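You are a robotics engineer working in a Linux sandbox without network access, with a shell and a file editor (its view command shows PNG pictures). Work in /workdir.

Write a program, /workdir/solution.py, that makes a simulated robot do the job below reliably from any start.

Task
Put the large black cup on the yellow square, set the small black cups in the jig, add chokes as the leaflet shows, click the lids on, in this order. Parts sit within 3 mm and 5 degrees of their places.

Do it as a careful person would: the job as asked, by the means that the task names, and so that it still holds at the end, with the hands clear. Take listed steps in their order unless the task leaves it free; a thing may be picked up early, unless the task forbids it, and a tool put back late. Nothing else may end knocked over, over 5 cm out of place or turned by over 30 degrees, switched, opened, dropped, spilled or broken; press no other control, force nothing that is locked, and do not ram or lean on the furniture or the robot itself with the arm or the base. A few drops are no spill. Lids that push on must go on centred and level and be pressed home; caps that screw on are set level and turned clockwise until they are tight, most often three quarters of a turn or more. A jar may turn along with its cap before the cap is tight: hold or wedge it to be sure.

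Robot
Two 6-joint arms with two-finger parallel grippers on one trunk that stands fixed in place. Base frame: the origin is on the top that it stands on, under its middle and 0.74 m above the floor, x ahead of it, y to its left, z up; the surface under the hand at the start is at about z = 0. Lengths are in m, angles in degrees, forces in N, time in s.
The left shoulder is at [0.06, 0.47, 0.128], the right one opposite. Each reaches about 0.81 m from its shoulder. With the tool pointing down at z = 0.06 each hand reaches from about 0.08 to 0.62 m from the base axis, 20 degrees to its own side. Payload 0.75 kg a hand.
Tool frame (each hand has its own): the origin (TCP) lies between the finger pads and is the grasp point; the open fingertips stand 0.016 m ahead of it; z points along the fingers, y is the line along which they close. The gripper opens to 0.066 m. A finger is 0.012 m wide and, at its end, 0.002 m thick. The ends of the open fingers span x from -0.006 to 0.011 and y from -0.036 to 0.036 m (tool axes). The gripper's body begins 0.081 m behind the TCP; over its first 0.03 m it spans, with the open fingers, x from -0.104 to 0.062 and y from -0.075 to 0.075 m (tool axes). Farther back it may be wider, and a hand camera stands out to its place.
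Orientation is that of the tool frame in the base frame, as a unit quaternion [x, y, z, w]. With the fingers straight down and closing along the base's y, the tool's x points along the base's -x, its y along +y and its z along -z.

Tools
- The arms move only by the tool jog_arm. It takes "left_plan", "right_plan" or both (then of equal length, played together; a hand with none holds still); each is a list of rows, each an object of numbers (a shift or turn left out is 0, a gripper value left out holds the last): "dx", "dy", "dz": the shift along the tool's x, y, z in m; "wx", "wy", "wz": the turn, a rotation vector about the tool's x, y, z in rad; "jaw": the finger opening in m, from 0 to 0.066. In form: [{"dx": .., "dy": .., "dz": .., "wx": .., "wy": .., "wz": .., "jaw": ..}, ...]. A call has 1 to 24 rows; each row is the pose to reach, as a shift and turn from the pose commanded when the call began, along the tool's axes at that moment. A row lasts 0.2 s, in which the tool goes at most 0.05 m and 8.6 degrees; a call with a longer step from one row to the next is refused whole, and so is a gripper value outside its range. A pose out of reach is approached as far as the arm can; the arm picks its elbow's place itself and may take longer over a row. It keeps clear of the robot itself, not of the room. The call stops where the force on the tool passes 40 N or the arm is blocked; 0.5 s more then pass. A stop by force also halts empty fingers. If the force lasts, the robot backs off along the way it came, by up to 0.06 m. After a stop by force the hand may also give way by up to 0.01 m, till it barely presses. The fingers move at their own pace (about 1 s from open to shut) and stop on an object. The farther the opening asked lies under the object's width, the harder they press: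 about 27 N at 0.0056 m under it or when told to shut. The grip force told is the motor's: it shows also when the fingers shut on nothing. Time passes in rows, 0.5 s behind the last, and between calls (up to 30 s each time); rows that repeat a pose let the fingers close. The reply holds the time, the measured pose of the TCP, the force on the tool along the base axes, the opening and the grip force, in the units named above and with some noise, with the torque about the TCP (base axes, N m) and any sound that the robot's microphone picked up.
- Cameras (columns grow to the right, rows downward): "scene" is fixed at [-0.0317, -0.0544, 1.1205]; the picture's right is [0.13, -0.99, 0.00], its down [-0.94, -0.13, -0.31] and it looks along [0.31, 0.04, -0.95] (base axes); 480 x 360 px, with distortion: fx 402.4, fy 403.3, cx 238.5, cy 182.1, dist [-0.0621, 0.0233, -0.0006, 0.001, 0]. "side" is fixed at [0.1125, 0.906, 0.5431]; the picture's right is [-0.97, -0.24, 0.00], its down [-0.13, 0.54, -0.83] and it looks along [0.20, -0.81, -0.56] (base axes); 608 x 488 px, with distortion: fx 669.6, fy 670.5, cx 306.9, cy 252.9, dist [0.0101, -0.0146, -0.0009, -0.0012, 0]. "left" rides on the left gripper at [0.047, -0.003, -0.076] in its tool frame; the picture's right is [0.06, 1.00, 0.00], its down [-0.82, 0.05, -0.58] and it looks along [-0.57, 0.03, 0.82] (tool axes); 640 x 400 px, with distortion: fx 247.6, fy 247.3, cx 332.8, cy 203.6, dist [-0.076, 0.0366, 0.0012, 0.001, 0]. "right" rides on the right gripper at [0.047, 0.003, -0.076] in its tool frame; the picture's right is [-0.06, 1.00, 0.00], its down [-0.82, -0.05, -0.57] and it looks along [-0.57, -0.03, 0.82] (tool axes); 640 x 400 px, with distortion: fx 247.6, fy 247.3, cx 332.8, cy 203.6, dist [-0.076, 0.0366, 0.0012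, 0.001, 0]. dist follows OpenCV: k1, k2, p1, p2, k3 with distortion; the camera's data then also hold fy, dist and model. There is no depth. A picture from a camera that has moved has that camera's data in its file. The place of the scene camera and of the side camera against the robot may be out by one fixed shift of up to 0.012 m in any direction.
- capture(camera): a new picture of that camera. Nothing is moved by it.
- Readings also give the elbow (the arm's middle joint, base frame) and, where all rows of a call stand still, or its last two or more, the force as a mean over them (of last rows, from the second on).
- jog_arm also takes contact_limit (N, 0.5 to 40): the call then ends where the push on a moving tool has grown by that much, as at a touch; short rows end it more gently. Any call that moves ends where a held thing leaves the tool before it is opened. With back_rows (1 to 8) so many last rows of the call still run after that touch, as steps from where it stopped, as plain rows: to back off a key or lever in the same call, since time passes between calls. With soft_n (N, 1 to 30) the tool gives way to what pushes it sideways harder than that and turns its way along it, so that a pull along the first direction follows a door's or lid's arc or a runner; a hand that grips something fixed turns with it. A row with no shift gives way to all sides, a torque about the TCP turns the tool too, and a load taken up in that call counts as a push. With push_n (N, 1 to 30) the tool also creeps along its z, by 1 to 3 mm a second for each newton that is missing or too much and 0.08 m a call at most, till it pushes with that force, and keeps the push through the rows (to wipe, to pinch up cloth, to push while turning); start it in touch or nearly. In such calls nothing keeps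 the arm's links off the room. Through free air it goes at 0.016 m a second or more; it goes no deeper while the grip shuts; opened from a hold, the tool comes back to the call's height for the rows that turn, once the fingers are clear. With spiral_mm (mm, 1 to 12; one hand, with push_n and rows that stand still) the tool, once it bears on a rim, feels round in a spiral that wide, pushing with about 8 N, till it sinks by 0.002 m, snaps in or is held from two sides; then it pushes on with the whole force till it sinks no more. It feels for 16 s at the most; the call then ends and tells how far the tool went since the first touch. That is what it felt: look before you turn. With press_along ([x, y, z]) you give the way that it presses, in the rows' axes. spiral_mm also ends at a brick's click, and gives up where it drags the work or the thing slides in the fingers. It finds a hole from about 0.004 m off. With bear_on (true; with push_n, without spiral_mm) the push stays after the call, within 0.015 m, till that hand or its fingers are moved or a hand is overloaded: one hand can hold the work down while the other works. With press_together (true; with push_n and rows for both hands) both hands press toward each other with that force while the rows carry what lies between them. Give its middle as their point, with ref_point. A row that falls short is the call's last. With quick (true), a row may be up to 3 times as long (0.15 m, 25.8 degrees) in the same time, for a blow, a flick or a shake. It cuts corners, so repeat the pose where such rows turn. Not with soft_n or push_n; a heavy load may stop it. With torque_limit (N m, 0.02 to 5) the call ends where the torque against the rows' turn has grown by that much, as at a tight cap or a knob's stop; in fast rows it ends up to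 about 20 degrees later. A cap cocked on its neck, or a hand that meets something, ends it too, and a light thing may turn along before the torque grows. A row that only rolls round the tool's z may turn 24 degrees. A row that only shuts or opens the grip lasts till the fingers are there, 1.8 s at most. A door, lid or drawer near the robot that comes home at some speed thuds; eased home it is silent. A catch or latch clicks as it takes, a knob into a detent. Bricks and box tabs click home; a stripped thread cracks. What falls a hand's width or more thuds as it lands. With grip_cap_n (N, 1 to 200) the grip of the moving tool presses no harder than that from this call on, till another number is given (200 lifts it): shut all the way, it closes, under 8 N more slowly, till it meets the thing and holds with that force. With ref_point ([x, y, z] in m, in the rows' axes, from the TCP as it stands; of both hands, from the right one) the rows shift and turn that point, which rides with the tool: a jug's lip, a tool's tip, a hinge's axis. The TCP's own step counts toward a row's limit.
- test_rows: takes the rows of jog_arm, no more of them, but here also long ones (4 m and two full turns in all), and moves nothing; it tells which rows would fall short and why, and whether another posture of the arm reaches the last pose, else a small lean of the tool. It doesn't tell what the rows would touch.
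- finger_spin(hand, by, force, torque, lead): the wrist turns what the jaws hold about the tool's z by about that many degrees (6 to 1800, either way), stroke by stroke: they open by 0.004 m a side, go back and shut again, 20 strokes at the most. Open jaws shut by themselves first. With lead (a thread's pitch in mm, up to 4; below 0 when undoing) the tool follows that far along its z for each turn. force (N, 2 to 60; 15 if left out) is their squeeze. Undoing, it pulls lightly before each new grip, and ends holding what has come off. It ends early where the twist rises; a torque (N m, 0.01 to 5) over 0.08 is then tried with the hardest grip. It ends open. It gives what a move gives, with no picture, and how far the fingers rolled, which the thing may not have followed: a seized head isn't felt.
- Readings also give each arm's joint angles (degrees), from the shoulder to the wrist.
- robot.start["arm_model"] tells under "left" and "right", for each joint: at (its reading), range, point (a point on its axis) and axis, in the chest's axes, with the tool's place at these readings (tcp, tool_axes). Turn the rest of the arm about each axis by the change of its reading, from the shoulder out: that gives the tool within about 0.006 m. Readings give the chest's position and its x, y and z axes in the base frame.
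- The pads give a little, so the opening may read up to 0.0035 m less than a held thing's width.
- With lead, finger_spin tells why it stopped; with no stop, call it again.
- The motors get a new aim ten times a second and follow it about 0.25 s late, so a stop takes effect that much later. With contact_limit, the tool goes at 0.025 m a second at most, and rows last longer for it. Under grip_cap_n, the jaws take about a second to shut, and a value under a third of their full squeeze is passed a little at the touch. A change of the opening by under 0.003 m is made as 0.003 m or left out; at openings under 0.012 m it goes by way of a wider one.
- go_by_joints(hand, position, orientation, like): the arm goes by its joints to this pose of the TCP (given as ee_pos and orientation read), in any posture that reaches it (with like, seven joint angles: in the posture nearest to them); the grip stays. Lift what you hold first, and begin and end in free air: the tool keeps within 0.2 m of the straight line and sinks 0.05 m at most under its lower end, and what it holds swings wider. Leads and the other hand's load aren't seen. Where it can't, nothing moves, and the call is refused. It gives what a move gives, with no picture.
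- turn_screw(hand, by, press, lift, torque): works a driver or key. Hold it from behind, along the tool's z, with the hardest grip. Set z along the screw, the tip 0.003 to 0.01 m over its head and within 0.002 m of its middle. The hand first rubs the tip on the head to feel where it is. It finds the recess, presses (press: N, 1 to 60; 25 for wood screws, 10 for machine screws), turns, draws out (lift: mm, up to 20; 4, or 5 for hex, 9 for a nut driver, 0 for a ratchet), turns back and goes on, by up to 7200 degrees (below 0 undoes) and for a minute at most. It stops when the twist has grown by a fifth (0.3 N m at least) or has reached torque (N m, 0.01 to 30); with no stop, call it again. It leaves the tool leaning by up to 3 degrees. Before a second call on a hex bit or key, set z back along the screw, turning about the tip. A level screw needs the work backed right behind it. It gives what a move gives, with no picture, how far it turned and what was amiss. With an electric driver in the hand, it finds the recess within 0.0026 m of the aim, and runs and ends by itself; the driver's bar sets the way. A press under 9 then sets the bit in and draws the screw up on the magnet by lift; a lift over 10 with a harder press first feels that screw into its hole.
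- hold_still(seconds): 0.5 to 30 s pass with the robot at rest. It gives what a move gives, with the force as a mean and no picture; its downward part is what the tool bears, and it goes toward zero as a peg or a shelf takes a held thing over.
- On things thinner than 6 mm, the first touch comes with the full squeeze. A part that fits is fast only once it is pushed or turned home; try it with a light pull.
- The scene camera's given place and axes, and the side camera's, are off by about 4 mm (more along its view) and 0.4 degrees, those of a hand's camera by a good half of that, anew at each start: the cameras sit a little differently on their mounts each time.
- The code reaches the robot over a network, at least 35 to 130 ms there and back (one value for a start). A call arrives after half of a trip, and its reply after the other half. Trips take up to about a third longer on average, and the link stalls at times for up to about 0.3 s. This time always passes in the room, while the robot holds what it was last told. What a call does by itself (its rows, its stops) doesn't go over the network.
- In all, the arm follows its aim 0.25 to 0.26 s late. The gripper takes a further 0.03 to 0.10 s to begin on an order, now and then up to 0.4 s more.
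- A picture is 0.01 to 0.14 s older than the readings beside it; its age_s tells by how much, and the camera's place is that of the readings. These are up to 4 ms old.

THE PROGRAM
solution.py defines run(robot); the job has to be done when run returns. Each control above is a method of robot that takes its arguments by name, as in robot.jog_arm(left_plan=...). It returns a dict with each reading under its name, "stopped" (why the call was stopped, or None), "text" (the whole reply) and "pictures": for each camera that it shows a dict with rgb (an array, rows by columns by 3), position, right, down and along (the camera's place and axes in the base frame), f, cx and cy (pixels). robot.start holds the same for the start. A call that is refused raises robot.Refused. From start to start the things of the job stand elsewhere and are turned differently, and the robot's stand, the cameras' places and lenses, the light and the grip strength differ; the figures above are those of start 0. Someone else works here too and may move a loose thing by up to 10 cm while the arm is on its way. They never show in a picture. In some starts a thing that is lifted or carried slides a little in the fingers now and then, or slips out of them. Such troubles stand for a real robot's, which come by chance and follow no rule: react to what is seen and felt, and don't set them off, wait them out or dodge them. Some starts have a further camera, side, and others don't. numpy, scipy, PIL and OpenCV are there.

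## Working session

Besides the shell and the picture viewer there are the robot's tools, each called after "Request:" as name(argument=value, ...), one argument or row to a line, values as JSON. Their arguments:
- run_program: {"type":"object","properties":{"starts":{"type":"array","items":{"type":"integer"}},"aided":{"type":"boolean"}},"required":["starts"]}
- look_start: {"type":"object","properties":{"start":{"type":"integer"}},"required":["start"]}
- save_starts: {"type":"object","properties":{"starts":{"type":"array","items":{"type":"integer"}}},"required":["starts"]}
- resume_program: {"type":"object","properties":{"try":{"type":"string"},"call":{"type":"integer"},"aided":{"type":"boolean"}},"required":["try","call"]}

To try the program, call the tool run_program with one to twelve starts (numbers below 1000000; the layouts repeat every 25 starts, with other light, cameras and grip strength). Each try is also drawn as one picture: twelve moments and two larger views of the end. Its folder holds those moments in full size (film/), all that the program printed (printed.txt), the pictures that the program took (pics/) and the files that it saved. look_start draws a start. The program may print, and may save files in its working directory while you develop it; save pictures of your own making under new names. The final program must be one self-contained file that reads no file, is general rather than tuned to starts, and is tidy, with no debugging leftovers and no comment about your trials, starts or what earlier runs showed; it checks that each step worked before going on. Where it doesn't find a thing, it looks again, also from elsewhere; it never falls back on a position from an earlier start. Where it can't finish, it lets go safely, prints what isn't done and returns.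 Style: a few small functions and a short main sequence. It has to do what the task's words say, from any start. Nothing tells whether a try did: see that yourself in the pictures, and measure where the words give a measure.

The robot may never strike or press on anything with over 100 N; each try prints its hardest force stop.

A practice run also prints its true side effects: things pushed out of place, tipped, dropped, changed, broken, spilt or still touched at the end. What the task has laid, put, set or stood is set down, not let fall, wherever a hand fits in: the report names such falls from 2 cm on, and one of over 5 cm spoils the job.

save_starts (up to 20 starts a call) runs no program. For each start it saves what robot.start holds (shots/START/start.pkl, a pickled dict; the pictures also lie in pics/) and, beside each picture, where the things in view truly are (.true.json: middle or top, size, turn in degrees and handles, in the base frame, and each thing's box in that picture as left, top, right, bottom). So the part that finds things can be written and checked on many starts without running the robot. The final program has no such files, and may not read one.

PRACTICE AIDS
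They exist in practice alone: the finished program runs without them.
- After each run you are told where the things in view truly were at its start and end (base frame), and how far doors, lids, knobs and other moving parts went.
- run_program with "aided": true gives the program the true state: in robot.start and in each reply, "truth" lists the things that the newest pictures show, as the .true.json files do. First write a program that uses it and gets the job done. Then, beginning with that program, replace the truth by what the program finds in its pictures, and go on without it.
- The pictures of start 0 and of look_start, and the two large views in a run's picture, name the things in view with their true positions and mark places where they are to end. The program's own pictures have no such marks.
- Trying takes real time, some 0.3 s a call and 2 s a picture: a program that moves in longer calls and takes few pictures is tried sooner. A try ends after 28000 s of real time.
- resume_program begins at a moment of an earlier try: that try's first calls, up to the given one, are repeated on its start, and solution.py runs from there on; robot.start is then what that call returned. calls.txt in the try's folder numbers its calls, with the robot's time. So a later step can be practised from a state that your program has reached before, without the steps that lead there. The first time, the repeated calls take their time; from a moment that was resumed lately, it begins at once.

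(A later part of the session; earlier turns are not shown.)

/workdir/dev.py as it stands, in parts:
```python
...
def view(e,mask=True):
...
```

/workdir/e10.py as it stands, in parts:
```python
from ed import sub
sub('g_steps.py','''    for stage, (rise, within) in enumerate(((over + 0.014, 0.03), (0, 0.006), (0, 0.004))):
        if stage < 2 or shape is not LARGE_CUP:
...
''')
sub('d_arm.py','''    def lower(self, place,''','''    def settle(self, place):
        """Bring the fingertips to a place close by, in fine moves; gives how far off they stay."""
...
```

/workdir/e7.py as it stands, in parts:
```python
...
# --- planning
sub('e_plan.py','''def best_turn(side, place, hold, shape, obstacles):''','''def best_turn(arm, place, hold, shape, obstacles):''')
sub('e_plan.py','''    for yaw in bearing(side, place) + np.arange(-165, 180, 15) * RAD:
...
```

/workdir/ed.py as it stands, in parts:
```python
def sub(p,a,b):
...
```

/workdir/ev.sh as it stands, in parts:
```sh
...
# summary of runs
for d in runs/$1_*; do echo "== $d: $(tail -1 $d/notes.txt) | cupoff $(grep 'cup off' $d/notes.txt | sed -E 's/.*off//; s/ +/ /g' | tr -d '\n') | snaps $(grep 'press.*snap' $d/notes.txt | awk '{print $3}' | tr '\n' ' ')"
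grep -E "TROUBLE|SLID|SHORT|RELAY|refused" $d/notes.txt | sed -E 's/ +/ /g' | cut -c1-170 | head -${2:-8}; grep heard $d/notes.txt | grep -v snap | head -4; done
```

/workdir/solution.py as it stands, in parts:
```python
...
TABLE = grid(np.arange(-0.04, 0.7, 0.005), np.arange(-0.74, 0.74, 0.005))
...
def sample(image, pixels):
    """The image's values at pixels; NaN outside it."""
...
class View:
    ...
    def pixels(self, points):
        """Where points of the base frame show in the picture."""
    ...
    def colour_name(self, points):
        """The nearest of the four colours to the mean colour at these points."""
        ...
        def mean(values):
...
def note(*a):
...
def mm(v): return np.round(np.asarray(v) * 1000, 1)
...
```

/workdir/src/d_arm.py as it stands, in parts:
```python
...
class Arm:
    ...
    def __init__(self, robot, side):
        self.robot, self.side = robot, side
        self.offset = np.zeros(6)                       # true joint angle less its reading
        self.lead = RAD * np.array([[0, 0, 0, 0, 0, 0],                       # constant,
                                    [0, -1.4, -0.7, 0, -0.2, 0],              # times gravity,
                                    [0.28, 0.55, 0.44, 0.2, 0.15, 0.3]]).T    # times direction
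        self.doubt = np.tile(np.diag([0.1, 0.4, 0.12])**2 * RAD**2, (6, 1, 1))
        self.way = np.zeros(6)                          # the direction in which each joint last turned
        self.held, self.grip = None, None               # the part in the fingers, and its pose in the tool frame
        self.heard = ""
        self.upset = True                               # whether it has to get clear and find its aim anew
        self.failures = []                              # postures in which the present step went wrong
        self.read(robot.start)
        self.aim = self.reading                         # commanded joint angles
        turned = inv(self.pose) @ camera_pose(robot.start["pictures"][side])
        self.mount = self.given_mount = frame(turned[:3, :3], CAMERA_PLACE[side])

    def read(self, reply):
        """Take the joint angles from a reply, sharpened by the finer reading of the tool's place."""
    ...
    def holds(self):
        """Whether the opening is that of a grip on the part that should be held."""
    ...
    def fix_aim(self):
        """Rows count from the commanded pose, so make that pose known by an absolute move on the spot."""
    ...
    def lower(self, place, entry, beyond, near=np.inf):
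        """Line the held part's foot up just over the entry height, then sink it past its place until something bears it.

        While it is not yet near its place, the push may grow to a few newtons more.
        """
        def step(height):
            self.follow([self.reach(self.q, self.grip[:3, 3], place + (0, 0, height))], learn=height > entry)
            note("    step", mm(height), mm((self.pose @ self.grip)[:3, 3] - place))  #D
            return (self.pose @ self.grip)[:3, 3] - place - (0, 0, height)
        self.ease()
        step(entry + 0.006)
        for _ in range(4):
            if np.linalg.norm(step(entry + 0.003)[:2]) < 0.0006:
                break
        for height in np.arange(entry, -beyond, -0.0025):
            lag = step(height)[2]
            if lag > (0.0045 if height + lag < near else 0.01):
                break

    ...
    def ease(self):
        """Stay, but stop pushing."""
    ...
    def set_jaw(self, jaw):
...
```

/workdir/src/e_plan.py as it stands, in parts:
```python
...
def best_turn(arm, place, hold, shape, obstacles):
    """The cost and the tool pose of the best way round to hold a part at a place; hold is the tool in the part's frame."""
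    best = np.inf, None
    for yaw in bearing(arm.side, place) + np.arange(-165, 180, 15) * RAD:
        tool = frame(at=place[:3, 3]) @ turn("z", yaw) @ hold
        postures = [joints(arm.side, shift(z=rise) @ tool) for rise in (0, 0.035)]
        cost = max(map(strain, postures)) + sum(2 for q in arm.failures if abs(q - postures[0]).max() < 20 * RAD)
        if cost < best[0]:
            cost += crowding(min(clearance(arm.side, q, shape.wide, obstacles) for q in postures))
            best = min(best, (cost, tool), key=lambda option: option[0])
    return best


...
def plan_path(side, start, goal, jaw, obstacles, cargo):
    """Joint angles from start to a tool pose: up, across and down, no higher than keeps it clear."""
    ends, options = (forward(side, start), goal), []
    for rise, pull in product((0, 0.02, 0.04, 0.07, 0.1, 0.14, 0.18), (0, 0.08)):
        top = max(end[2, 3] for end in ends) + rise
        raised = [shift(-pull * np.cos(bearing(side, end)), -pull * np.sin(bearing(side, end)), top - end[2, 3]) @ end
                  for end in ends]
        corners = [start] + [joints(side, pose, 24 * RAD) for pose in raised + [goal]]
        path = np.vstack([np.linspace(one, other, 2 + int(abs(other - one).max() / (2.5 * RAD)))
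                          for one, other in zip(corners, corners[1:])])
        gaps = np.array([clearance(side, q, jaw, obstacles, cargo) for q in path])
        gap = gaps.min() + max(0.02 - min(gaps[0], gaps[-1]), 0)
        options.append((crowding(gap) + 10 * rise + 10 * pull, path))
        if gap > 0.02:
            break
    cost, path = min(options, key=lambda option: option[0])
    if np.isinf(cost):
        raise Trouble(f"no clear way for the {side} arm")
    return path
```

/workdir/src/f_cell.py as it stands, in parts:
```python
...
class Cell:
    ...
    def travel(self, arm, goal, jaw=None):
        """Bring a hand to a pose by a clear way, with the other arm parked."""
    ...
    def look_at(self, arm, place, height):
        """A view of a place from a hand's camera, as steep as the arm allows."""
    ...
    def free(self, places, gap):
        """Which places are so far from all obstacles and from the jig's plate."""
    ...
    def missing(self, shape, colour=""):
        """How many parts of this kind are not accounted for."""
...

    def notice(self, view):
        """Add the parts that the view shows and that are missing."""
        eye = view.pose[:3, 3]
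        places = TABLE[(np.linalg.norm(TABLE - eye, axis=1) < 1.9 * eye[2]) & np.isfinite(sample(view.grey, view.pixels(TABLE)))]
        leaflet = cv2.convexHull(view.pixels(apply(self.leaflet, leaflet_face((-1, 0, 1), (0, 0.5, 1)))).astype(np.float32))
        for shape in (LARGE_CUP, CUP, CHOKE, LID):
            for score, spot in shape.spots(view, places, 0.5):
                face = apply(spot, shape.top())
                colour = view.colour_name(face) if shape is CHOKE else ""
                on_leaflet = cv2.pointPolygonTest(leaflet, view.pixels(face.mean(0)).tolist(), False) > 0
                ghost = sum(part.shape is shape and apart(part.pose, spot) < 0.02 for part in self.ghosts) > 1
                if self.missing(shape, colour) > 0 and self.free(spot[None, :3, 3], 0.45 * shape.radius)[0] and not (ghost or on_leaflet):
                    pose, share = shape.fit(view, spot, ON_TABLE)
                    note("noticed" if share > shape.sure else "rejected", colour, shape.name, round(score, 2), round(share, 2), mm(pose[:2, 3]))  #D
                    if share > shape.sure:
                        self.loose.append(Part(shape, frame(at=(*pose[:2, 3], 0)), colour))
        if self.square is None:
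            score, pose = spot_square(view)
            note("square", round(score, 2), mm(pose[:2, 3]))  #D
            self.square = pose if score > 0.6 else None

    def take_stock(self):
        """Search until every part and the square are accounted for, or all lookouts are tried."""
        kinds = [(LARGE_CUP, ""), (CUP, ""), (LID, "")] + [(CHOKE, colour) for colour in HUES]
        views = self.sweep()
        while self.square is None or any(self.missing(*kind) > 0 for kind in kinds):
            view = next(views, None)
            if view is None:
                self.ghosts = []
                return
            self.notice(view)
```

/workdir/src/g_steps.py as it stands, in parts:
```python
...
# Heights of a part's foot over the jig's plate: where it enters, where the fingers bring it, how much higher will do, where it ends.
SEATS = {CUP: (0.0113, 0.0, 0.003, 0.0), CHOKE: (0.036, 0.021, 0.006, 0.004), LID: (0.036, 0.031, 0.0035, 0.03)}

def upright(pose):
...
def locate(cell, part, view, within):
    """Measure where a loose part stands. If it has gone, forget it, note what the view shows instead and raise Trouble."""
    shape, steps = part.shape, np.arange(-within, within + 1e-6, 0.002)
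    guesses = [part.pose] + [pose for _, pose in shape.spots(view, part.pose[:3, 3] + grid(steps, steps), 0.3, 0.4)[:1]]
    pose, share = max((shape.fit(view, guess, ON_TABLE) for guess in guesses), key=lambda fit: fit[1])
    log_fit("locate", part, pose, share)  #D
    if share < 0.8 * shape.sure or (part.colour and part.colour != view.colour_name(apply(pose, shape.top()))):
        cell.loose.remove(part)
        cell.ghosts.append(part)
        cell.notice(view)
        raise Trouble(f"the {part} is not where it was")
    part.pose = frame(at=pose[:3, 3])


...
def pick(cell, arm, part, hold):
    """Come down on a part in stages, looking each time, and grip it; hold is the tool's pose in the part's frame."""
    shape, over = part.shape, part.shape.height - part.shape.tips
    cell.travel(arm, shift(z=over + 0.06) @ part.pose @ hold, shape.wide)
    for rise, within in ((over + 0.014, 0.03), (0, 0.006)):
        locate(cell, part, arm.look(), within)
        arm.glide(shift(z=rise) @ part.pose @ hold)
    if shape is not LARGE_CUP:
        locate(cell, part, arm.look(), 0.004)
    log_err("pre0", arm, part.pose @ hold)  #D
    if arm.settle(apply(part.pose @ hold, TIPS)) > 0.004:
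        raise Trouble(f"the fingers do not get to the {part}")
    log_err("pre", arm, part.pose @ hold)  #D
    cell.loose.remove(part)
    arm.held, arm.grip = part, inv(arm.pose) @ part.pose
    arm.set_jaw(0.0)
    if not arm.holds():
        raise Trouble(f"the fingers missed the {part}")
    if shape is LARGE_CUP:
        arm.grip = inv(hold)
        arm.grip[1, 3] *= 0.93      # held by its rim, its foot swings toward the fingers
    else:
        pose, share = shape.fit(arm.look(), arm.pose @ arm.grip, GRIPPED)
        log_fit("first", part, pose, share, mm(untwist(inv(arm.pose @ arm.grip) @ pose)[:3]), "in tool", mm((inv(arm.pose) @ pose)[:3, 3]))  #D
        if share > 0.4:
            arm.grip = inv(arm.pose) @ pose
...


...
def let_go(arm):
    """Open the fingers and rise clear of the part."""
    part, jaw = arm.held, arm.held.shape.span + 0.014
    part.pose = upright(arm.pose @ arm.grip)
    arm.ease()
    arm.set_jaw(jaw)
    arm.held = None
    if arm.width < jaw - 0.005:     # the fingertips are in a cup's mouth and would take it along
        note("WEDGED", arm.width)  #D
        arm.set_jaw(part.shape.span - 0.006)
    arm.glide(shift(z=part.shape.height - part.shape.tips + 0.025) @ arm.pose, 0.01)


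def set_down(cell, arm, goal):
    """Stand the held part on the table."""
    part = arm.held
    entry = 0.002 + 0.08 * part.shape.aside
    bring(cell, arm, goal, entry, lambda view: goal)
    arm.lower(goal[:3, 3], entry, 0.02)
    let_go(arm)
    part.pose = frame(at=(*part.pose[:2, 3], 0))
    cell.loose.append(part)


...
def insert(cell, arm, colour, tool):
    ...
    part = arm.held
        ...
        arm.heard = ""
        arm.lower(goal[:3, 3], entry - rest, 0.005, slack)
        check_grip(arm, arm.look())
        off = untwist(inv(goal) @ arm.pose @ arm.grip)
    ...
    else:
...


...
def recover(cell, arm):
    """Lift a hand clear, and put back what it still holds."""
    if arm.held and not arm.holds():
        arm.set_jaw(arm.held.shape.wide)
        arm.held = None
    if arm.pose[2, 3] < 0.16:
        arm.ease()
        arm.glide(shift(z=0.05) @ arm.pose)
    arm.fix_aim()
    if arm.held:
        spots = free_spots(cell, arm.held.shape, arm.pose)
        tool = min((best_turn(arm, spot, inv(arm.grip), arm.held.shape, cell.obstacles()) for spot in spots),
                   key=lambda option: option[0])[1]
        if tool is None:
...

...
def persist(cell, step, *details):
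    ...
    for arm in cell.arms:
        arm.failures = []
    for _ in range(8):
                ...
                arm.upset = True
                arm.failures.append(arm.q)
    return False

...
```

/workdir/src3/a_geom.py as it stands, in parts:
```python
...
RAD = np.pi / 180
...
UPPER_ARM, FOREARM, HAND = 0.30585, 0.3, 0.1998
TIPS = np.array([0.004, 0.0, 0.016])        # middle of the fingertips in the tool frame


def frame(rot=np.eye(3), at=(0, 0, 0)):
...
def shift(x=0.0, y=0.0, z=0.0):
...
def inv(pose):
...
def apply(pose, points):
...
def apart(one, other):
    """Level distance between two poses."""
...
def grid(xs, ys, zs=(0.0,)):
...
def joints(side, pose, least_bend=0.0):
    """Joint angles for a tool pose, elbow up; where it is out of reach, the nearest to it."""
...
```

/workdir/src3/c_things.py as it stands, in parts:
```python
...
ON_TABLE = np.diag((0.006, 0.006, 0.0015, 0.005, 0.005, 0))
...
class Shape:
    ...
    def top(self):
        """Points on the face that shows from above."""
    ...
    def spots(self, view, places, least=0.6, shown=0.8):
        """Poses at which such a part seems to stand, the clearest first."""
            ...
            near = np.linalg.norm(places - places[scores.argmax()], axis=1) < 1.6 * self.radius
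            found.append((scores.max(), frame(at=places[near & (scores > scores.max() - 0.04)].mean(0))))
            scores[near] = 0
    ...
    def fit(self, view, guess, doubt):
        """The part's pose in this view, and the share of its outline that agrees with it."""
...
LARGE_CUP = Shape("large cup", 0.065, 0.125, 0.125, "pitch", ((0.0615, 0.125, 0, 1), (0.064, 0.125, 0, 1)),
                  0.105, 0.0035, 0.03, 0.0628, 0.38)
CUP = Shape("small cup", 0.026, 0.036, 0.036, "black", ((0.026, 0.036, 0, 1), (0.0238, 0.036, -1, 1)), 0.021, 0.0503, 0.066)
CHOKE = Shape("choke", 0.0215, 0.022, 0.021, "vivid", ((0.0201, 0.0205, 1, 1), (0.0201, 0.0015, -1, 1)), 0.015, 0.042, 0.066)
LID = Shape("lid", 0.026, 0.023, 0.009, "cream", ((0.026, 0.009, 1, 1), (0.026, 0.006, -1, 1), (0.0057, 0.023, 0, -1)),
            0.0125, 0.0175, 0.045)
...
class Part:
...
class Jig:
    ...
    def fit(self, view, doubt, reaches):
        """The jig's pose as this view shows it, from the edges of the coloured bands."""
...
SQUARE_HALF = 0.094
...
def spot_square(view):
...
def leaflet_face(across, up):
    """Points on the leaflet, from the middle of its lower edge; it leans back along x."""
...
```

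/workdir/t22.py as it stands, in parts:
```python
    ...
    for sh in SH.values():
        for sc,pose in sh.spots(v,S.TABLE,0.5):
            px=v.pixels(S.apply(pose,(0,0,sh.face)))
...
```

```bash
cd /workdir; cat > e11.py <<'EOF'
from ed import sub
sub('g_steps.py','''    part, jaw = arm.held, arm.held.shape.span + 0.014
    part.pose = upright(arm.pose @ arm.grip)
    arm.ease()
    arm.set_jaw(jaw)
    arm.held = None
    if arm.width < jaw - 0.005:     # the fingertips are in a cup's mouth and would take it along
        note("WEDGED", arm.width)  #D
        arm.set_jaw(part.shape.span - 0.006)
''','''    part = arm.held
    part.pose = upright(arm.pose @ arm.grip)
    arm.ease()
    arm.set_jaw(part.shape.span + 0.014)
    arm.held = None
    if arm.width < part.shape.span + 0.009: note("WEDGED", arm.width)  #D
''')
sub('g_steps.py','CHOKE: (0.036, 0.021, 0.006, 0.004)','CHOKE: (0.036, 0.023, 0.007, 0.004)')
sub('g_steps.py','''        arm.lower(goal[:3, 3], entry - rest, 0.005, slack)
''','''        beyond = 0.005
        if part.shape is CHOKE:     # the fingertips would stick in the cup's mouth, so they stop over its rim
            beyond = rest + apply(inv(arm.grip), TIP_CORNERS)[:, 2].min() - CUP.height - 0.0015
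        arm.lower(goal[:3, 3], entry - rest, beyond, slack)
''')
sub('a_geom.py','''TIPS = np.array([0.004, 0.0, 0.016])        # middle of the fingertips in the tool frame
''','''TIP_CORNERS = np.array([(-0.002, 0, 0.016), (0.01, 0, 0.016)])      # of the fingertips, in the tool frame
TIPS = TIP_CORNERS.mean(0)
''')
sub('d_arm.py','for height in np.arange(entry, -beyond, -0.0025):','for height in np.linspace(entry, -beyond, 2 + int((entry + beyond) / 0.0025)):')
sub('c_things.py','0.105, 0.0035, 0.03,','0.105, 0.005, 0.03,')
sub('e_plan.py','''        corners = [start] + [joints(side, pose, 24 * RAD) for pose in raised + [goal]]
''','''        corners = np.array([start] + [joints(side, pose, 24 * RAD) for pose in raised + [goal]])
        corners[1:3, 4] = corners[1:3, 4].clip(None, 115 * RAD)
''')
sub('e_plan.py','''sum(2 for q in arm.failures if''','''sum(1.5 for q in arm.tried if''')
sub('d_arm.py','''        self.failures = []                              # postures in which the present step went wrong
''','''        self.tried = []                                 # postures in which it has gripped for the present step
''')
sub('g_steps.py','''    cell.travel(arm, shift(z=over + 0.06) @ part.pose @ hold, shape.wide)
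''','''    arm.tried.append(joints(arm.side, part.pose @ hold))
    cell.travel(arm, shift(z=over + 0.06) @ part.pose @ hold, shape.wide)
''')
sub('g_steps.py','''                arm.failures.append(arm.q)
''','')
sub('g_steps.py','arm.failures = []','arm.tried = []')
sub('g_steps.py','''    """Lift a hand clear, and put back what it still holds."""
    if arm.held and not arm.holds():
        arm.set_jaw(arm.held.shape.wide)
        arm.held = None
''','''    """Lift a hand clear; put back what it still holds, or look for what it has lost."""
    lost = arm.held if arm.held and not arm.holds() else None
    if lost:
        arm.set_jaw(lost.shape.wide)
        arm.held = None
''')
sub('g_steps.py','''    arm.fix_aim()
    if arm.held:
''','''    arm.fix_aim()
    if lost:
        cell.notice(cell.look_at(arm, frame(at=(*(arm.pose @ arm.grip)[:2, 3], lost.shape.height)), 0.2))
    elif arm.held:
''')
s=open('src/f_cell.py').read()
i,j=s.index('    def notice(self, view):'),s.index('    def take_stock')
s=s[:i]+'''    def plausible(self, view, part):
        """Whether a spot may be a missing part, and not a known thing, a picture on the leaflet or a corner of the square."""
        leaflet = cv2.convexHull(view.pixels(apply(self.leaflet, leaflet_face((-1, 0, 1), (0, 0.5, 1)))).astype(np.float32))
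        on_leaflet = cv2.pointPolygonTest(leaflet, view.pixels(apply(part.pose, (0, 0, part.shape.face))).tolist(), False) > 0
        on_square = self.square is not None and abs((inv(self.square) @ part.pose)[:2, 3]).max() < SQUARE_HALF
        ghosts = sum(ghost.shape is part.shape and apart(ghost.pose, part.pose) < 0.02 for ghost in self.ghosts)
        return (self.missing(part.shape, part.colour) > 0 and self.free(part.pose[None, :3, 3], 0.45 * part.shape.radius)[0]
                and not (on_leaflet or ghosts > 1 or (on_square and part.colour == "yellow")))

    def notice(self, view):
        """Add the square and the parts that the view shows and that are missing."""
        if self.square is None:
            score, pose = spot_square(view)
            note("square", round(score, 2), mm(pose[:2, 3]))  #D
            self.square = pose if score > 0.6 else None
        eye = view.pose[:3, 3]
        places = TABLE[(np.linalg.norm(TABLE - eye, axis=1) < 1.9 * eye[2]) & np.isfinite(sample(view.grey, view.pixels(TABLE)))]
        for shape in (LARGE_CUP, CUP, CHOKE, LID):
            for spot in shape.spots(view, places, 0.5):
                part = Part(shape, spot, view.colour_name(apply(spot, shape.top())) if shape is CHOKE else "")
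                if self.plausible(view, part):
                    pose, share = shape.fit(view, spot, ON_TABLE)
                    note("noticed" if share > shape.sure else "rejected", part, round(share, 2), mm(pose[:2, 3]))  #D
                    if share > shape.sure:
                        part.pose = frame(at=(*pose[:2, 3], 0))
                        self.loose.append(part)

'''+s[j:]
open('src/f_cell.py','w').write(s)
sub('c_things.py','found.append((scores.max(), frame(at=places[near & (scores > scores.max() - 0.04)].mean(0))))','found.append(frame(at=places[near & (scores > scores.max() - 0.04)].mean(0)))')
sub('g_steps.py','[pose for _, pose in shape.spots(view, part.pose[:3, 3] + grid(steps, steps), 0.3, 0.4)[:1]]','shape.spots(view, part.pose[:3, 3] + grid(steps, steps), 0.3, 0.4)[:1]')
EOF
python e11.py && ./build.sh; sed -i 's/for sc,pose in sh.spots(v,S.TABLE,0.5):/for pose in sh.spots(v,S.TABLE,0.5):\n            sc=0/' t22.py; python t31.py 20 | cut -c1-100; grep -c . solution.py; cat runs/024_*/notes.txt | grep -E " pre0? " | python -c "
import sys,re,numpy as np
R={'pre0':[],'pre':[]}
for l in sys.stdin: R[l.split()[1]].append(np.linalg.norm([float(x) for x in re.findall(r'\[([^\]]*)\]',l)[1].split()]))
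for k,v in R.items(): print(k,np.percentile(v,[50,90,99,100]).round(1))"
```

```text
20 13
20  small cup right cost 3.4 tilt 29 own 411 [313. 137.] [67. 60. 43.  0. 48.  0.] [ 54.  20. 110. -
20  lid right cost 0.4 tilt 8 own 15 [ 194. -557.] [-38.  -5. 139.   4.  54.  22.] [60. 28. 89. -0. 
1095
pre0 [1.3 2.4 4.7 5.4]
pre [1.  1.4 2.3 3.7]
```

Request:
run_program(
  starts=[20,22,31,32,33,34,35,36,37,38],
  aided=true,
)

```text
start 20: the program ran to its end; ended at 700 s after 500 calls; force stops 0; side effects: none; picture: runs/025_start20/film.png
truly, at the start (base frame, m): large black cup middle [0.512, -0.276, 0.063], turned 78.0 degrees; yellow square top [0.396, -0.43, 0.0], turned -90.0 degrees; small black cup middle [0.434, 0.102, 0.018], turned -86.0 degrees; red choke middle [0.222, 0.211, 0.011], turned -81.0 degrees; small black cup middle [0.422, 0.304, 0.018], turned -40.0 degrees; blue choke middle [0.44, 0.025, 0.011], turned -143.0 degrees; small black cup middle [0.313, 0.137, 0.018], turned 100.0 degrees; yellow choke middle [0.289, 0.404, 0.011], turned -13.0 degrees; small black cup middle [0.154, -0.07, 0.018], turned 35.0 degrees; green choke middle [0.158, 0.021, 0.011], turned 166.0 degrees; cream lid middle [0.093, -0.254, 0.012], turned 48.0 degrees; cream lid middle [0.485, -0.131, 0.012], turned -102.0 degrees; cream lid middle [0.075, -0.157, 0.012], turned -87.0 degrees; cream lid middle [0.194, -0.557, 0.012], turned 154.0 degrees; leaflet middle [0.601, 0.167, 0.133], turned -86.0 degrees
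truly, at the end (base frame, m): large black cup middle [0.396, -0.43, 0.063], turned 49.0 degrees; yellow square top [0.396, -0.43, 0.0], turned -90.0 degrees; small black cup middle [0.251, -0.055, 0.026], turned -110.0 degrees; red choke middle [0.34, -0.054, 0.023], turned -83.0 degrees; small black cup middle [0.341, -0.055, 0.026], turned -93.0 degrees; blue choke middle [0.34, -0.144, 0.023], turned -146.0 degrees; small black cup middle [0.341, -0.144, 0.026], turned 82.0 degrees; yellow choke middle [0.252, -0.055, 0.023], turned -82.0 degrees; small black cup middle [0.251, -0.146, 0.026], turned 21.0 degrees; green choke middle [0.252, -0.145, 0.023], turned 150.0 degrees; cream lid middle [0.341, -0.055, 0.05], turned 22.0 degrees; cream lid middle [0.251, -0.146, 0.05], turned -82.0 degrees; cream lid middle [0.251, -0.055, 0.05], turned -104.0 degrees; cream lid middle [0.341, -0.144, 0.05], turned -154.0 degrees; masking tape middle [0.606, -0.52, 0.013], turned -90.0 degrees
Trouble: the large cup is not where it was
Trouble: the lid is not where it was
Done.

start 22: the program ran to its end; ended at 834 s after 611 calls; force stops 0; side effects: none; picture: runs/025_start22/film.png
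truly, at the start (base frame, m): large black cup middle [0.606, -0.204, 0.063], turned -87.0 degrees; yellow square top [0.396, -0.43, 0.0], turned -90.0 degrees; small black cup middle [0.243, 0.089, 0.018], turned -93.0 degrees; red choke middle [0.416, 0.158, 0.011], turned 106.0 degrees; small black cup middle [0.113, 0.022, 0.018], turned -83.0 degrees; blue choke middle [0.144, 0.177, 0.011], turned -25.0 degrees; small black cup middle [0.437, 0.081, 0.018], turned 14.0 degrees; yellow choke middle [0.324, 0.222, 0.011], turned 86.0 degrees; small black cup middle [0.312, 0.37, 0.018], turned 151.0 degrees; green choke middle [0.201, 0.316, 0.011], turned 110.0 degrees; cream lid middle [0.126, -0.126, 0.012], turned 81.0 degrees; cream lid middle [0.482, -0.277, 0.012], turned 1.0 degrees; cream lid middle [0.163, -0.24, 0.012], turned 16.0 degrees; cream lid middle [0.263, -0.295, 0.012], turned -143.0 degrees; leaflet middle [0.594, 0.207, 0.133], turned -88.0 degrees
truly, at the end (base frame, m): large black cup middle [0.397, -0.43, 0.063], turned -143.0 degrees; yellow square top [0.396, -0.43, 0.0], turned -90.0 degrees; small black cup middle [0.251, -0.145, 0.026], turned -105.0 degrees; red choke middle [0.342, -0.056, 0.023], turned 84.0 degrees; small black cup middle [0.341, -0.144, 0.026], turned -86.0 degrees; blue choke middle [0.34, -0.145, 0.023], turned -42.0 degrees; small black cup middle [0.251, -0.055, 0.026], turned -10.0 degrees; yellow choke middle [0.252, -0.055, 0.023], turned 67.0 degrees; small black cup middle [0.342, -0.055, 0.026], turned 110.0 degrees; green choke middle [0.249, -0.144, 0.023], turned 141.0 degrees; cream lid middle [0.342, -0.055, 0.05], turned 58.0 degrees; cream lid middle [0.341, -0.144, 0.05], turned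 25.0 degrees; cream lid middle [0.251, -0.055, 0.05], turned 14.0 degrees; cream lid middle [0.251, -0.145, 0.05], turned -126.0 degrees; masking tape middle [0.606, -0.52, 0.013], turned -90.0 degrees; leaflet middle [0.594, 0.207, 0.133], turned -88.0 degrees
Done.

start 31: the program ran to its end; ended at 876 s after 651 calls; force stops 0; side effects: none; picture: runs/025_start31/film.png
truly, at the start (base frame, m): large black cup middle [0.466, -0.152, 0.063], turned -142.0 degrees; yellow square top [0.396, -0.43, 0.0], turned -90.0 degrees; small black cup middle [0.133, -0.026, 0.018], turned -113.0 degrees; red choke middle [0.324, 0.046, 0.011], turned -91.0 degrees; small black cup middle [0.337, 0.13, 0.018], turned -139.0 degrees; blue choke middle [0.079, -0.14, 0.011], turned 66.0 degrees; small black cup middle [0.391, 0.353, 0.018], turned 101.0 degrees; yellow choke middle [0.451, 0.097, 0.011], turned 38.0 degrees; small black cup middle [0.172, 0.098, 0.018], turned -2.0 degrees; green choke middle [0.157, 0.267, 0.011], turned 127.0 degrees; cream lid middle [0.225, -0.457, 0.012], turned 49.0 degrees; cream lid middle [0.345, -0.288, 0.012], turned -98.0 degrees; cream lid middle [0.142, -0.297, 0.012], turned 173.0 degrees; cream lid middle [0.482, -0.301, 0.012], turned -60.0 degrees; masking tape middle [0.606, -0.52, 0.013], turned -90.0 degrees; leaflet middle [0.61, 0.181, 0.133], turned -87.0 degrees
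truly, at the end (base frame, m): large black cup middle [0.397, -0.431, 0.063], turned -165.0 degrees; yellow square top [0.396, -0.43, 0.0], turned -90.0 degrees; small black cup middle [0.341, -0.145, 0.026], turned -115.0 degrees; red choke middle [0.342, -0.055, 0.023], turned -98.0 degrees; small black cup middle [0.251, -0.055, 0.026], turned -158.0 degrees; blue choke middle [0.341, -0.145, 0.023], turned 130.0 degrees; small black cup middle [0.341, -0.056, 0.026], turned 60.0 degrees; yellow choke middle [0.251, -0.055, 0.023], turned 5.0 degrees; small black cup middle [0.251, -0.144, 0.026], turned -21.0 degrees; green choke middle [0.251, -0.145, 0.023], turned 151.0 degrees; cream lid middle [0.341, -0.145, 0.05], turned 129.0 degrees; cream lid middle [0.251, -0.144, 0.05], turned -86.0 degrees; cream lid middle [0.341, -0.056, 0.05], turned 162.0 degrees; cream lid middle [0.251, -0.055, 0.05], turned -17.0 degrees; masking tape middle [0.606, -0.52, 0.013], turned -90.0 degrees; leaflet middle [0.61, 0.181, 0.133], turned -87.0 degrees
Trouble: the large cup is not where it was
Trouble: the right arm stopped short: stopped in row 12 (right hand): the held thing left the tool; the commanded pose is now the measured one
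Done.

start 32: the program ran to its end; ended at 651 s after 485 calls; force stops 0; side effects: none; picture: runs/025_start32/film.png
truly, at the start (base frame, m): large black cup middle [0.519, -0.081, 0.063], turned 61.0 degrees; yellow square top [0.396, -0.28, 0.0], turned -90.0 degrees; small black cup middle [0.216, 0.328, 0.018], turned -30.0 degrees; red choke middle [0.314, 0.254, 0.011], turned -86.0 degrees; small black cup middle [0.42, 0.258, 0.018], turned 33.0 degrees; blue choke middle [0.114, 0.283, 0.011], turned 101.0 degrees; small black cup middle [0.305, 0.34, 0.018], turned -103.0 degrees; yellow choke middle [0.435, 0.399, 0.011], turned -19.0 degrees; small black cup middle [0.213, -0.12, 0.018], turned -76.0 degrees; green choke middle [0.429, 0.079, 0.011], turned 63.0 degrees; cream lid middle [0.126, 0.03, 0.012], turned -93.0 degrees; cream lid middle [0.168, -0.304, 0.012], turned -10.0 degrees; cream lid middle [0.265, -0.337, 0.012], turned -179.0 degrees; cream lid middle [0.317, -0.123, 0.012], turned 149.0 degrees; leaflet middle [0.606, 0.335, 0.133], turned -96.0 degrees; masking tape middle [0.606, -0.37, 0.013], turned -90.0 degrees
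truly, at the end (base frame, m): large black cup middle [0.395, -0.28, 0.063], turned 5.0 degrees; yellow square top [0.396, -0.28, 0.0], turned -90.0 degrees; small black cup middle [0.341, 0.005, 0.026], turned -45.0 degrees; red choke middle [0.34, 0.095, 0.023], turned -97.0 degrees; small black cup middle [0.251, 0.005, 0.026], turned -4.0 degrees; blue choke middle [0.341, 0.004, 0.023], turned 83.0 degrees; small black cup middle [0.341, 0.095, 0.026], turned -127.0 degrees; yellow choke middle [0.251, 0.095, 0.023], turned -73.0 degrees; small black cup middle [0.251, 0.094, 0.026], turned -71.0 degrees; green choke middle [0.251, 0.004, 0.023], turned 41.0 degrees; cream lid middle [0.341, 0.095, 0.05], turned -94.0 degrees; cream lid middle [0.341, 0.005, 0.05], turned -38.0 degrees; cream lid middle [0.251, 0.005, 0.05], turned 171.0 degrees; cream lid middle [0.251, 0.094, 0.05], turned 152.0 degrees; leaflet middle [0.606, 0.335, 0.133], turned -96.0 degrees; masking tape middle [0.606, -0.37, 0.013], turned -90.0 degrees
Done.

start 33: the program ran to its end; ended at 771 s after 564 calls; force stops 0; side effects: none; picture: runs/025_start33/film.png
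truly, at the start (base frame, m): large black cup middle [0.606, -0.11, 0.063], turned -110.0 degrees; yellow square top [0.396, -0.33, 0.0], turned -90.0 degrees; small black cup middle [0.376, 0.373, 0.018], turned 68.0 degrees; red choke middle [0.414, 0.232, 0.011], turned -94.0 degrees; small black cup middle [0.127, 0.212, 0.018], turned 82.0 degrees; blue choke middle [0.232, 0.172, 0.011], turned -161.0 degrees; small black cup middle [0.33, 0.18, 0.018], turned -78.0 degrees; yellow choke middle [0.293, 0.281, 0.011], turned -118.0 degrees; small black cup middle [0.077, 0.118, 0.018], turned 8.0 degrees; green choke middle [0.246, 0.532, 0.011], turned 9.0 degrees; cream lid middle [0.251, -0.171, 0.012], turned 44.0 degrees; cream lid middle [0.422, 0.159, 0.012], turned 77.0 degrees; cream lid middle [0.209, -0.287, 0.012], turned 18.0 degrees; cream lid middle [0.366, -0.152, 0.012], turned 101.0 degrees; leaflet middle [0.571, 0.23, 0.133], turned -89.0 degrees
truly, at the end (base frame, m): large black cup middle [0.396, -0.331, 0.063], turned -110.0 degrees; yellow square top [0.396, -0.33, 0.0], turned -90.0 degrees; small black cup middle [0.251, -0.045, 0.026], turned 15.0 degrees; red choke middle [0.342, 0.044, 0.023], turned -116.0 degrees; small black cup middle [0.341, 0.045, 0.026], turned 103.0 degrees; blue choke middle [0.341, -0.045, 0.023], turned -159.0 degrees; small black cup middle [0.341, -0.045, 0.026], turned -93.0 degrees; yellow choke middle [0.25, 0.047, 0.023], turned -141.0 degrees; small black cup middle [0.251, 0.046, 0.026], turned 16.0 degrees; green choke middle [0.25, -0.044, 0.023], turned -113.0 degrees; cream lid middle [0.251, -0.045, 0.05], turned 52.0 degrees; cream lid middle [0.251, 0.046, 0.05], turned 53.0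 degrees; cream lid middle [0.341, 0.045, 0.05], turned 29.0 degrees; cream lid middle [0.341, -0.045, 0.05], turned 112.0 degrees; masking tape middle [0.606, -0.42, 0.013], turned -90.0 degrees; leaflet middle [0.571, 0.23, 0.133], turned -89.0 degrees
Trouble: the blue choke is not where it was
Done.

start 34: the program ran to its end; ended at 712 s after 538 calls; force stops 0; side effects: none; picture: runs/025_start34/film.png
truly, at the start (base frame, m): large black cup middle [0.488, -0.08, 0.063], turned -178.0 degrees; yellow square top [0.396, -0.33, 0.0], turned -90.0 degrees; small black cup middle [0.15, 0.359, 0.018], turned 134.0 degrees; red choke middle [0.059, 0.139, 0.011], turned -33.0 degrees; small black cup middle [0.316, 0.162, 0.018], turned -1.0 degrees; blue choke middle [0.428, 0.181, 0.011], turned -47.0 degrees; small black cup middle [0.269, 0.423, 0.018], turned 121.0 degrees; yellow choke middle [0.242, 0.332, 0.011], turned -8.0 degrees; small black cup middle [0.403, 0.311, 0.018], turned 143.0 degrees; green choke middle [0.29, 0.235, 0.011], turned 163.0 degrees; cream lid middle [0.16, -0.162, 0.012], turned 143.0 degrees; cream lid middle [0.28, -0.171, 0.012], turned 17.0 degrees; cream lid middle [0.247, -0.358, 0.012], turned 169.0 degrees; cream lid middle [0.437, -0.205, 0.012], turned 33.0 degrees; masking tape middle [0.606, -0.42, 0.013], turned -90.0 degrees; leaflet middle [0.588, 0.222, 0.133], turned -92.0 degrees
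truly, at the end (base frame, m): large black cup middle [0.395, -0.329, 0.063], turned 141.0 degrees; yellow square top [0.396, -0.33, 0.0], turned -90.0 degrees; small black cup middle [0.251, 0.044, 0.026], turned 88.0 degrees; red choke middle [0.34, 0.045, 0.023], turned 0.0 degrees; small black cup middle [0.341, 0.044, 0.026], turned -6.0 degrees; blue choke middle [0.341, -0.046, 0.023], turned -72.0 degrees; small black cup middle [0.341, -0.045, 0.026], turned 67.0 degrees; yellow choke middle [0.252, 0.045, 0.023], turned -37.0 degrees; small black cup middle [0.251, -0.045, 0.026], turned 98.0 degrees; green choke middle [0.252, -0.044, 0.023], turned 137.0 degrees; cream lid middle [0.251, 0.044, 0.05], turned 141.0 degrees; cream lid middle [0.341, 0.044, 0.05], turned 26.0 degrees; cream lid middle [0.341, -0.045, 0.05], turned 165.0 degrees; cream lid middle [0.251, -0.045, 0.05], turned 63.0 degrees; masking tape middle [0.606, -0.42, 0.013], turned -90.0 degrees; leaflet middle [0.588, 0.222, 0.133], turned -92.0 degrees
Done.

start 35: the program ran to its end; ended at 666 s after 507 calls; force stops 0; side effects: none; picture: runs/025_start35/film.png
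truly, at the start (base frame, m): large black cup middle [0.55, -0.139, 0.063], turned -174.0 degrees; yellow square top [0.396, -0.33, 0.0], turned -90.0 degrees; small black cup middle [0.277, 0.431, 0.018], turned -162.0 degrees; red choke middle [0.281, 0.183, 0.011], turned -176.0 degrees; small black cup middle [0.169, 0.374, 0.018], turned -85.0 degrees; blue choke middle [0.323, 0.335, 0.011], turned -119.0 degrees; small black cup middle [0.03, 0.158, 0.018], turned -20.0 degrees; yellow choke middle [0.391, 0.19, 0.011], turned 102.0 degrees; small black cup middle [0.401, 0.371, 0.018], turned 101.0 degrees; green choke middle [0.233, 0.25, 0.011], turned -14.0 degrees; cream lid middle [0.231, -0.187, 0.012], turned -88.0 degrees; cream lid middle [0.411, -0.185, 0.012], turned 148.0 degrees; cream lid middle [0.324, -0.159, 0.012], turned -27.0 degrees; cream lid middle [0.207, -0.37, 0.012], turned -136.0 degrees; masking tape middle [0.606, -0.42, 0.013], turned -90.0 degrees; leaflet middle [0.568, 0.255, 0.133], turned -86.0 degrees
truly, at the end (base frame, m): large black cup middle [0.397, -0.33, 0.063], turned 135.0 degrees; yellow square top [0.396, -0.33, 0.0], turned -90.0 degrees; small black cup middle [0.341, 0.044, 0.026], turned 141.0 degrees; red choke middle [0.341, 0.044, 0.023], turned -178.0 degrees; small black cup middle [0.251, 0.045, 0.026], turned -94.0 degrees; blue choke middle [0.341, -0.044, 0.023], turned -167.0 degrees; small black cup middle [0.341, -0.044, 0.026], turned 15.0 degrees; yellow choke middle [0.251, 0.045, 0.023], turned 76.0 degrees; small black cup middle [0.251, -0.045, 0.026], turned 62.0 degrees; green choke middle [0.252, -0.045, 0.023], turned -30.0 degrees; cream lid middle [0.251, 0.045, 0.05],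 turned -78.0 degrees; cream lid middle [0.341, -0.044, 0.05], turned 165.0 degrees; cream lid middle [0.341, 0.044, 0.05], turned -16.0 degrees; cream lid middle [0.251, -0.045, 0.05], turned -135.0 degrees; leaflet middle [0.568, 0.255, 0.133], turned -86.0 degrees; masking tape middle [0.606, -0.42, 0.013], turned -90.0 degrees
Trouble: the small cup is not where it was
Trouble: the left arm stopped short: stopped in row 4 (left hand): the held thing left the tool; the commanded pose is now the measured one
Done.

start 36: the program ran to its end; ended at 757 s after 535 calls; force stops 0; side effects: none; picture: runs/025_start36/film.png
truly, at the start (base frame, m): large black cup middle [0.489, -0.028, 0.063], turned -95.0 degrees; yellow square top [0.396, -0.33, 0.0], turned -90.0 degrees; small black cup middle [0.198, 0.194, 0.018], turned -110.0 degrees; red choke middle [0.105, 0.098, 0.011], turned 156.0 degrees; small black cup middle [0.386, 0.518, 0.018], turned 174.0 degrees; blue choke middle [0.439, 0.35, 0.011], turned 165.0 degrees; small black cup middle [0.255, 0.292, 0.018], turned -135.0 degrees; yellow choke middle [0.434, 0.121, 0.011], turned -22.0 degrees; small black cup middle [0.317, 0.198, 0.018], turned -15.0 degrees; green choke middle [0.109, 0.21, 0.011], turned 169.0 degrees; cream lid middle [0.231, -0.352, 0.012], turned 39.0 degrees; cream lid middle [0.374, -0.211, 0.012], turned 43.0 degrees; cream lid middle [0.074, -0.167, 0.012], turned -83.0 degrees; cream lid middle [0.12, -0.018, 0.012], turned 3.0 degrees; leaflet middle [0.59, 0.283, 0.133], turned -91.0 degrees
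truly, at the end (base frame, m): large black cup middle [0.398, -0.33, 0.063], turned -145.0 degrees; yellow square top [0.396, -0.33, 0.0], turned -90.0 degrees; small black cup middle [0.341, 0.046, 0.026], turned -103.0 degrees; red choke middle [0.341, 0.046, 0.023], turned -178.0 degrees; small black cup middle [0.251, 0.045, 0.026], turned 103.0 degrees; blue choke middle [0.341, -0.044, 0.023], turned 123.0 degrees; small black cup middle [0.341, -0.045, 0.026], turned -154.0 degrees; yellow choke middle [0.25, 0.045, 0.023], turned -59.0 degrees; small black cup middle [0.251, -0.044, 0.026], turned -37.0 degrees; green choke middle [0.251, -0.045, 0.023], turned 180.0 degrees; cream lid middle [0.251, 0.045, 0.05], turned 59.0 degrees; cream lid middle [0.251, -0.044, 0.05], turned 54.0 degrees; cream lid middle [0.341, -0.045, 0.05], turned -95.0 degrees; cream lid middle [0.341, 0.046, 0.05], turned 0.0 degrees; leaflet middle [0.59, 0.283, 0.133], turned -91.0 degrees; masking tape middle [0.606, -0.42, 0.013], turned -90.0 degrees
Trouble: the lid is not where it was
Done.

start 37: the program ran to its end; ended at 696 s after 495 calls; force stops 0; side effects: none; picture: runs/025_start37/film.png
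truly, at the start (base frame, m): large black cup middle [0.55, -0.167, 0.063], turned 154.0 degrees; yellow square top [0.396, -0.43, 0.0], turned -90.0 degrees; small black cup middle [0.148, -0.174, 0.018], turned 116.0 degrees; red choke middle [0.288, 0.152, 0.011], turned -179.0 degrees; small black cup middle [0.051, -0.101, 0.018], turned 42.0 degrees; blue choke middle [0.179, 0.374, 0.011], turned -151.0 degrees; small black cup middle [0.277, 0.302, 0.018], turned 96.0 degrees; yellow choke middle [0.242, 0.079, 0.011], turned 27.0 degrees; small black cup middle [0.388, 0.07, 0.018], turned -171.0 degrees; green choke middle [0.392, 0.191, 0.011], turned -152.0 degrees; cream lid middle [0.166, -0.26, 0.012], turned -55.0 degrees; cream lid middle [0.411, -0.278, 0.012], turned -149.0 degrees; cream lid middle [0.282, -0.441, 0.012], turned 18.0 degrees; cream lid middle [0.254, -0.338, 0.012], turned 36.0 degrees; leaflet middle [0.584, 0.223, 0.133], turned -85.0 degrees; masking tape middle [0.606, -0.52, 0.013], turned -90.0 degrees
truly, at the end (base frame, m): large black cup middle [0.395, -0.43, 0.063], turned 163.0 degrees; yellow square top [0.396, -0.43, 0.0], turned -90.0 degrees; small black cup middle [0.341, -0.145, 0.026], turned 91.0 degrees; red choke middle [0.34, -0.055, 0.023], turned 173.0 degrees; small black cup middle [0.251, -0.144, 0.026], turned 117.0 degrees; blue choke middle [0.341, -0.146, 0.023], turned -153.0 degrees; small black cup middle [0.341, -0.054, 0.026], turned 71.0 degrees; yellow choke middle [0.251, -0.054, 0.023], turned 27.0 degrees; small black cup middle [0.251, -0.055, 0.026], turned 177.0 degrees; green choke middle [0.252, -0.143, 0.023], turned 176.0 degrees; cream lid middle [0.341, -0.145, 0.05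], turned -72.0 degrees; cream lid middle [0.341, -0.054, 0.05], turned -123.0 degrees; cream lid middle [0.251, -0.144, 0.05], turned -45.0 degrees; cream lid middle [0.251, -0.055, 0.05], turned 64.0 degrees; masking tape middle [0.606, -0.52, 0.013], turned -90.0 degrees; leaflet middle [0.584, 0.223, 0.133], turned -85.0 degrees
Trouble: the small cup is not where it was
Done.

start 38: the program ran to its end; ended at 644 s after 483 calls; force stops 0; side effects: none; picture: runs/025_start38/film.png
truly, at the start (base frame, m): large black cup middle [0.614, -0.263, 0.063], turned 16.0 degrees; yellow square top [0.396, -0.43, 0.0], turned -90.0 degrees; small black cup middle [0.028, -0.114, 0.018], turned -172.0 degrees; red choke middle [0.135, 0.162, 0.011], turned -34.0 degrees; small black cup middle [0.278, 0.369, 0.018], turned -101.0 degrees; blue choke middle [0.407, 0.358, 0.011], turned 82.0 degrees; small black cup middle [0.192, 0.065, 0.018], turned 61.0 degrees; yellow choke middle [0.367, 0.279, 0.011], turned 124.0 degrees; small black cup middle [0.435, -0.074, 0.018], turned -11.0 degrees; green choke middle [0.419, 0.109, 0.011], turned -120.0 degrees; cream lid middle [0.128, -0.186, 0.012], turned -60.0 degrees; cream lid middle [0.439, -0.216, 0.012], turned -177.0 degrees; cream lid middle [0.233, -0.258, 0.012], turned 158.0 degrees; cream lid middle [0.328, -0.286, 0.012], turned 123.0 degrees; leaflet middle [0.602, 0.154, 0.133], turned -84.0 degrees
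truly, at the end (base frame, m): large black cup middle [0.397, -0.429, 0.063], turned 46.0 degrees; yellow square top [0.396, -0.43, 0.0], turned -90.0 degrees; small black cup middle [0.341, -0.054, 0.026], turned 178.0 degrees; red choke middle [0.341, -0.055, 0.023], turned -17.0 degrees; small black cup middle [0.251, -0.054, 0.026], turned -149.0 degrees; blue choke middle [0.341, -0.144, 0.023], turned 71.0 degrees; small black cup middle [0.251, -0.144, 0.026], turned 44.0 degrees; yellow choke middle [0.251, -0.055, 0.023], turned 85.0 degrees; small black cup middle [0.341, -0.144, 0.026], turned -8.0 degrees; green choke middle [0.251, -0.144, 0.023], turned -163.0 degrees; cream lid middle [0.341, -0.054, 0.05], turned -81.0 degrees; cream lid middle [0.251, -0.054, 0.05], turned -146.0 degrees; cream lid middle [0.341, -0.144, 0.05], turned 155.0 degrees; cream lid middle [0.251, -0.144, 0.05], turned 133.0 degrees; masking tape middle [0.606, -0.52, 0.013], turned -90.0 degrees
Done.
```

```bash
cd /workdir; f() { sed -E 's/ +/ /g' | cut -c1-${1:-170} | grep -v step; }; for s in 31 35; do grep -B5 -A7 -m1 "left the tool" runs/025_start$s/notes.txt | f; i=$(grep -m1 "left the tool" runs/025_start$s/notes.txt | sed -E 's/^\[([0-9]+)\].*/\1/'); python tr.py runs/025_start$s $((i-2)) $((i+5)) | sed -E 's/ +/ /g'; done; python t36.py 025 | head -6; grep -c WEDGED runs/025_*/notes.txt | tr '\n' ' '
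```

```text
[365] locate blue choke [ 74.8 -138.9 0.1] 0.72 | vs truth [-4.2 1.1 0.1] tilt 0
[367] locate blue choke [ 74.9 -138.8 -0.4] 0.75 | vs truth [-4.1 1.2 -0.4] tilt 0
[367] pre0 [ 0.6 0.2 -0.9]
[367] pre [ 0.6 0.2 -0.9]
[369] first blue choke [ 74.4 -138.4 -1.5] 0.70 [-0.3 1.8 0.7] in tool [ 1.7 0.2 31.2] | vs truth [-3.6 1.7 -1.5] tilt 0
[371] SHORT stopped in row 12 (right hand): the held thing left the tool; the commanded pose is now the measured one []
[371] TROUBLE the right arm stopped short: stopped in row 12 (right hand): the held thing left the tool; the commanded pose is now the measured one
[376] noticed blue choke 0.81 [ 146.6 -117.3]
[376] MOVE blue choke blue right cost 0.0 tilt 0 [ 76. 24. 102. -0. 54. 30.] [50. 32. 83. 0. 65. -0.]
[378] locate blue choke [ 146.9 -116.4 -0.8] 0.81 | vs truth [-3.1 1.6 -0.8] tilt 180
[380] locate blue choke [ 146.9 -116.4 -0.8] 0.73 | vs truth [-3.1 1.6 -0.8] tilt 180
[382] locate blue choke [ 147. -116.7 -1.1] 0.69 | vs truth [-3. 1.3 -1.1] tilt 180
[382] pre0 [ 0.9 -0.2 -0.3]
369 look r [ 74.7 -136.5 29.7] 0.0418 32.6 [0.7, -0.3, 3.1] [('blue ch', [0.078, -0.14, 0.011], 0)]
370 jog r [ 74.2 -137.1 47.9] 0.0418 33.1 [-0.9, 0.8, -5.7] []
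371 jog r [ 253.5 -118.1 108.3] 0.0 25.7 [-0.4, -0.9, -0.7] []
372 jog r [ 253.9 -117.9 108.2] 0.0661 0.1 [1.5, 3.4, 1.2] []
373 jog r [ 253.8 -118.1 108. ] 0.0661 0.1 [3.5, 6.1, -0.3] []
374 jog r [ 252.3 -120.1 158.2] 0.0661 0.1 [0.5, -0.3, -4.8] []
375 jog r [ 251.2 -130.1 142. ] 0.0661 0.0 [-0.6, -0.1, 0.7] []
376 look r [ 251.2 -130.1 142. ] 0.0661 0.0 [-0.6, -0.1, 0.7] [('small b', [0.251, -0.144, 0.026], 0)]
[265] locate blue choke [321.4 340.3 -1.6] 0.70 | vs truth [-1.6 5.3 -1.6] tilt 0
[267] locate blue choke [321.7 340. -1.7] 0.72 | vs truth [-1.3 5. -1.7] tilt 0
[267] pre0 [ 1.1 -0.6 0.4]
[267] pre [ 1.1 -0.6 0.4]
[269] first blue choke [322.1 339.7 -3. ] 0.67 [ 1.9 -0.9 0.4] in tool [ 5. 0.7 31.5] | vs truth [-0.8 4.7 -3. ] tilt 0
[270] SHORT stopped in row 4 (left hand): the held thing left the tool; the commanded pose is now the measured one []
[270] TROUBLE the left arm stopped short: stopped in row 4 (left hand): the held thing left the tool; the commanded pose is now the measured one
[275] noticed blue choke 0.92 [318.9 339.8]
[275] MOVE blue choke blue left cost 0.9 tilt 15 [-30. 4. 129. 9. 32. -25.] [-61. 51. 51. -0. 63. -0.]
[277] locate blue choke [319. 340.1 -1.5] 0.81 | vs truth [-2. 5.1 -1.5] tilt 0
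[279] locate blue choke [318.4 339.4 -0.2] 0.70 | vs truth [-2.6 4.4 -0.2] tilt 0
[281] locate blue choke [319.2 339.4 -1.7] 0.69 | vs truth [-1.8 4.4 -1.7] tilt 0
[281] pre0 [ 0.5 0.7 -0.9]
268 jog l [319.1 340.5 28.8] 0.0421 29.6 [-1.2, 0.4, 0.3] []
269 look l [319.1 340.5 28.8] 0.0421 29.6 [-1.2, 0.4, 0.3] [('blue ch', [0.323, 0.335, 0.011], 0)]
270 jog l [319.3 341.6 49. ] 0.0 20.6 [0.4, 1.7, 2.1] []
271 jog l [319. 341.1 48.9] 0.066 0.0 [1.6, 0.2, -0.9] []
272 jog l [318.1 340.7 47.6] 0.066 0.0 [0.4, 0.3, 2.8] []
273 jog l [314.9 340.7 92. ] 0.066 0.0 [0.6, -0.7, -4.5] []
274 jog l [311.5 346.7 146.3] 0.066 0.0 [-5.6, 2.2, -2.1] []
275 look l [311.5 346.7 146.3] 0.066 0.0 [-5.6, 2.2, -2.1] [('blue ch', [0.321, 0.335, 0.011], 0)]
tilt 0.0 14 low [0.7 0.9 1.8 2.8 3.6] lag [-0.8  0.2  2.1] early lag [-2.2 -0.1  1.1] drop [18.  20.5 23. ] drop-low [16.9 18.6 20.1 20.2]
tilt 8.0 11 low [-0.8  0.9  1.8  3.8  6.6] lag [-2.3  0.3  5.2] early lag [-2.6  0.9  3.5] drop [18. 21. 25.] drop-low [17.2 19.  19.4 19.6]
tilt 15.0 10 low [0.2 0.8 2.2 4.2 5.7] lag [-1.3  0.6  4.3] early lag [0.1 1.3 2.3] drop [17. 22. 26.] drop-low [16.1 19.1 20.1 20.3]
tilt 22.0 3 low [2.2 2.4 3.4 4.  4.2] lag [0.7 1.8 2.7] early lag [0.7 1.7 3. ] drop [21. 22. 24.] drop-low [16.8 19.8 20.5 20.6]
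tilt 29.0 2 low [0.2 0.5 1.5 2.6 2.8] lag [-1.4  0.   1.4] early lag [-1.8 -1.  -0.2] drop [19. 21. 23.] drop-low [18.8 19.5 20.  20.2]
[]
runs/025_start20/notes.txt:0 runs/025_start22/notes.txt:0 runs/025_start31/notes.txt:0 runs/025_start32/notes.txt:0 runs/025_start33/notes.txt:0 runs/025_start34/notes.txt:0 runs/025_start35/notes.txt:0 runs/025_start36/notes.txt:0 runs/025_start37/notes.txt:0 runs/025_start38/notes.txt:0 
```

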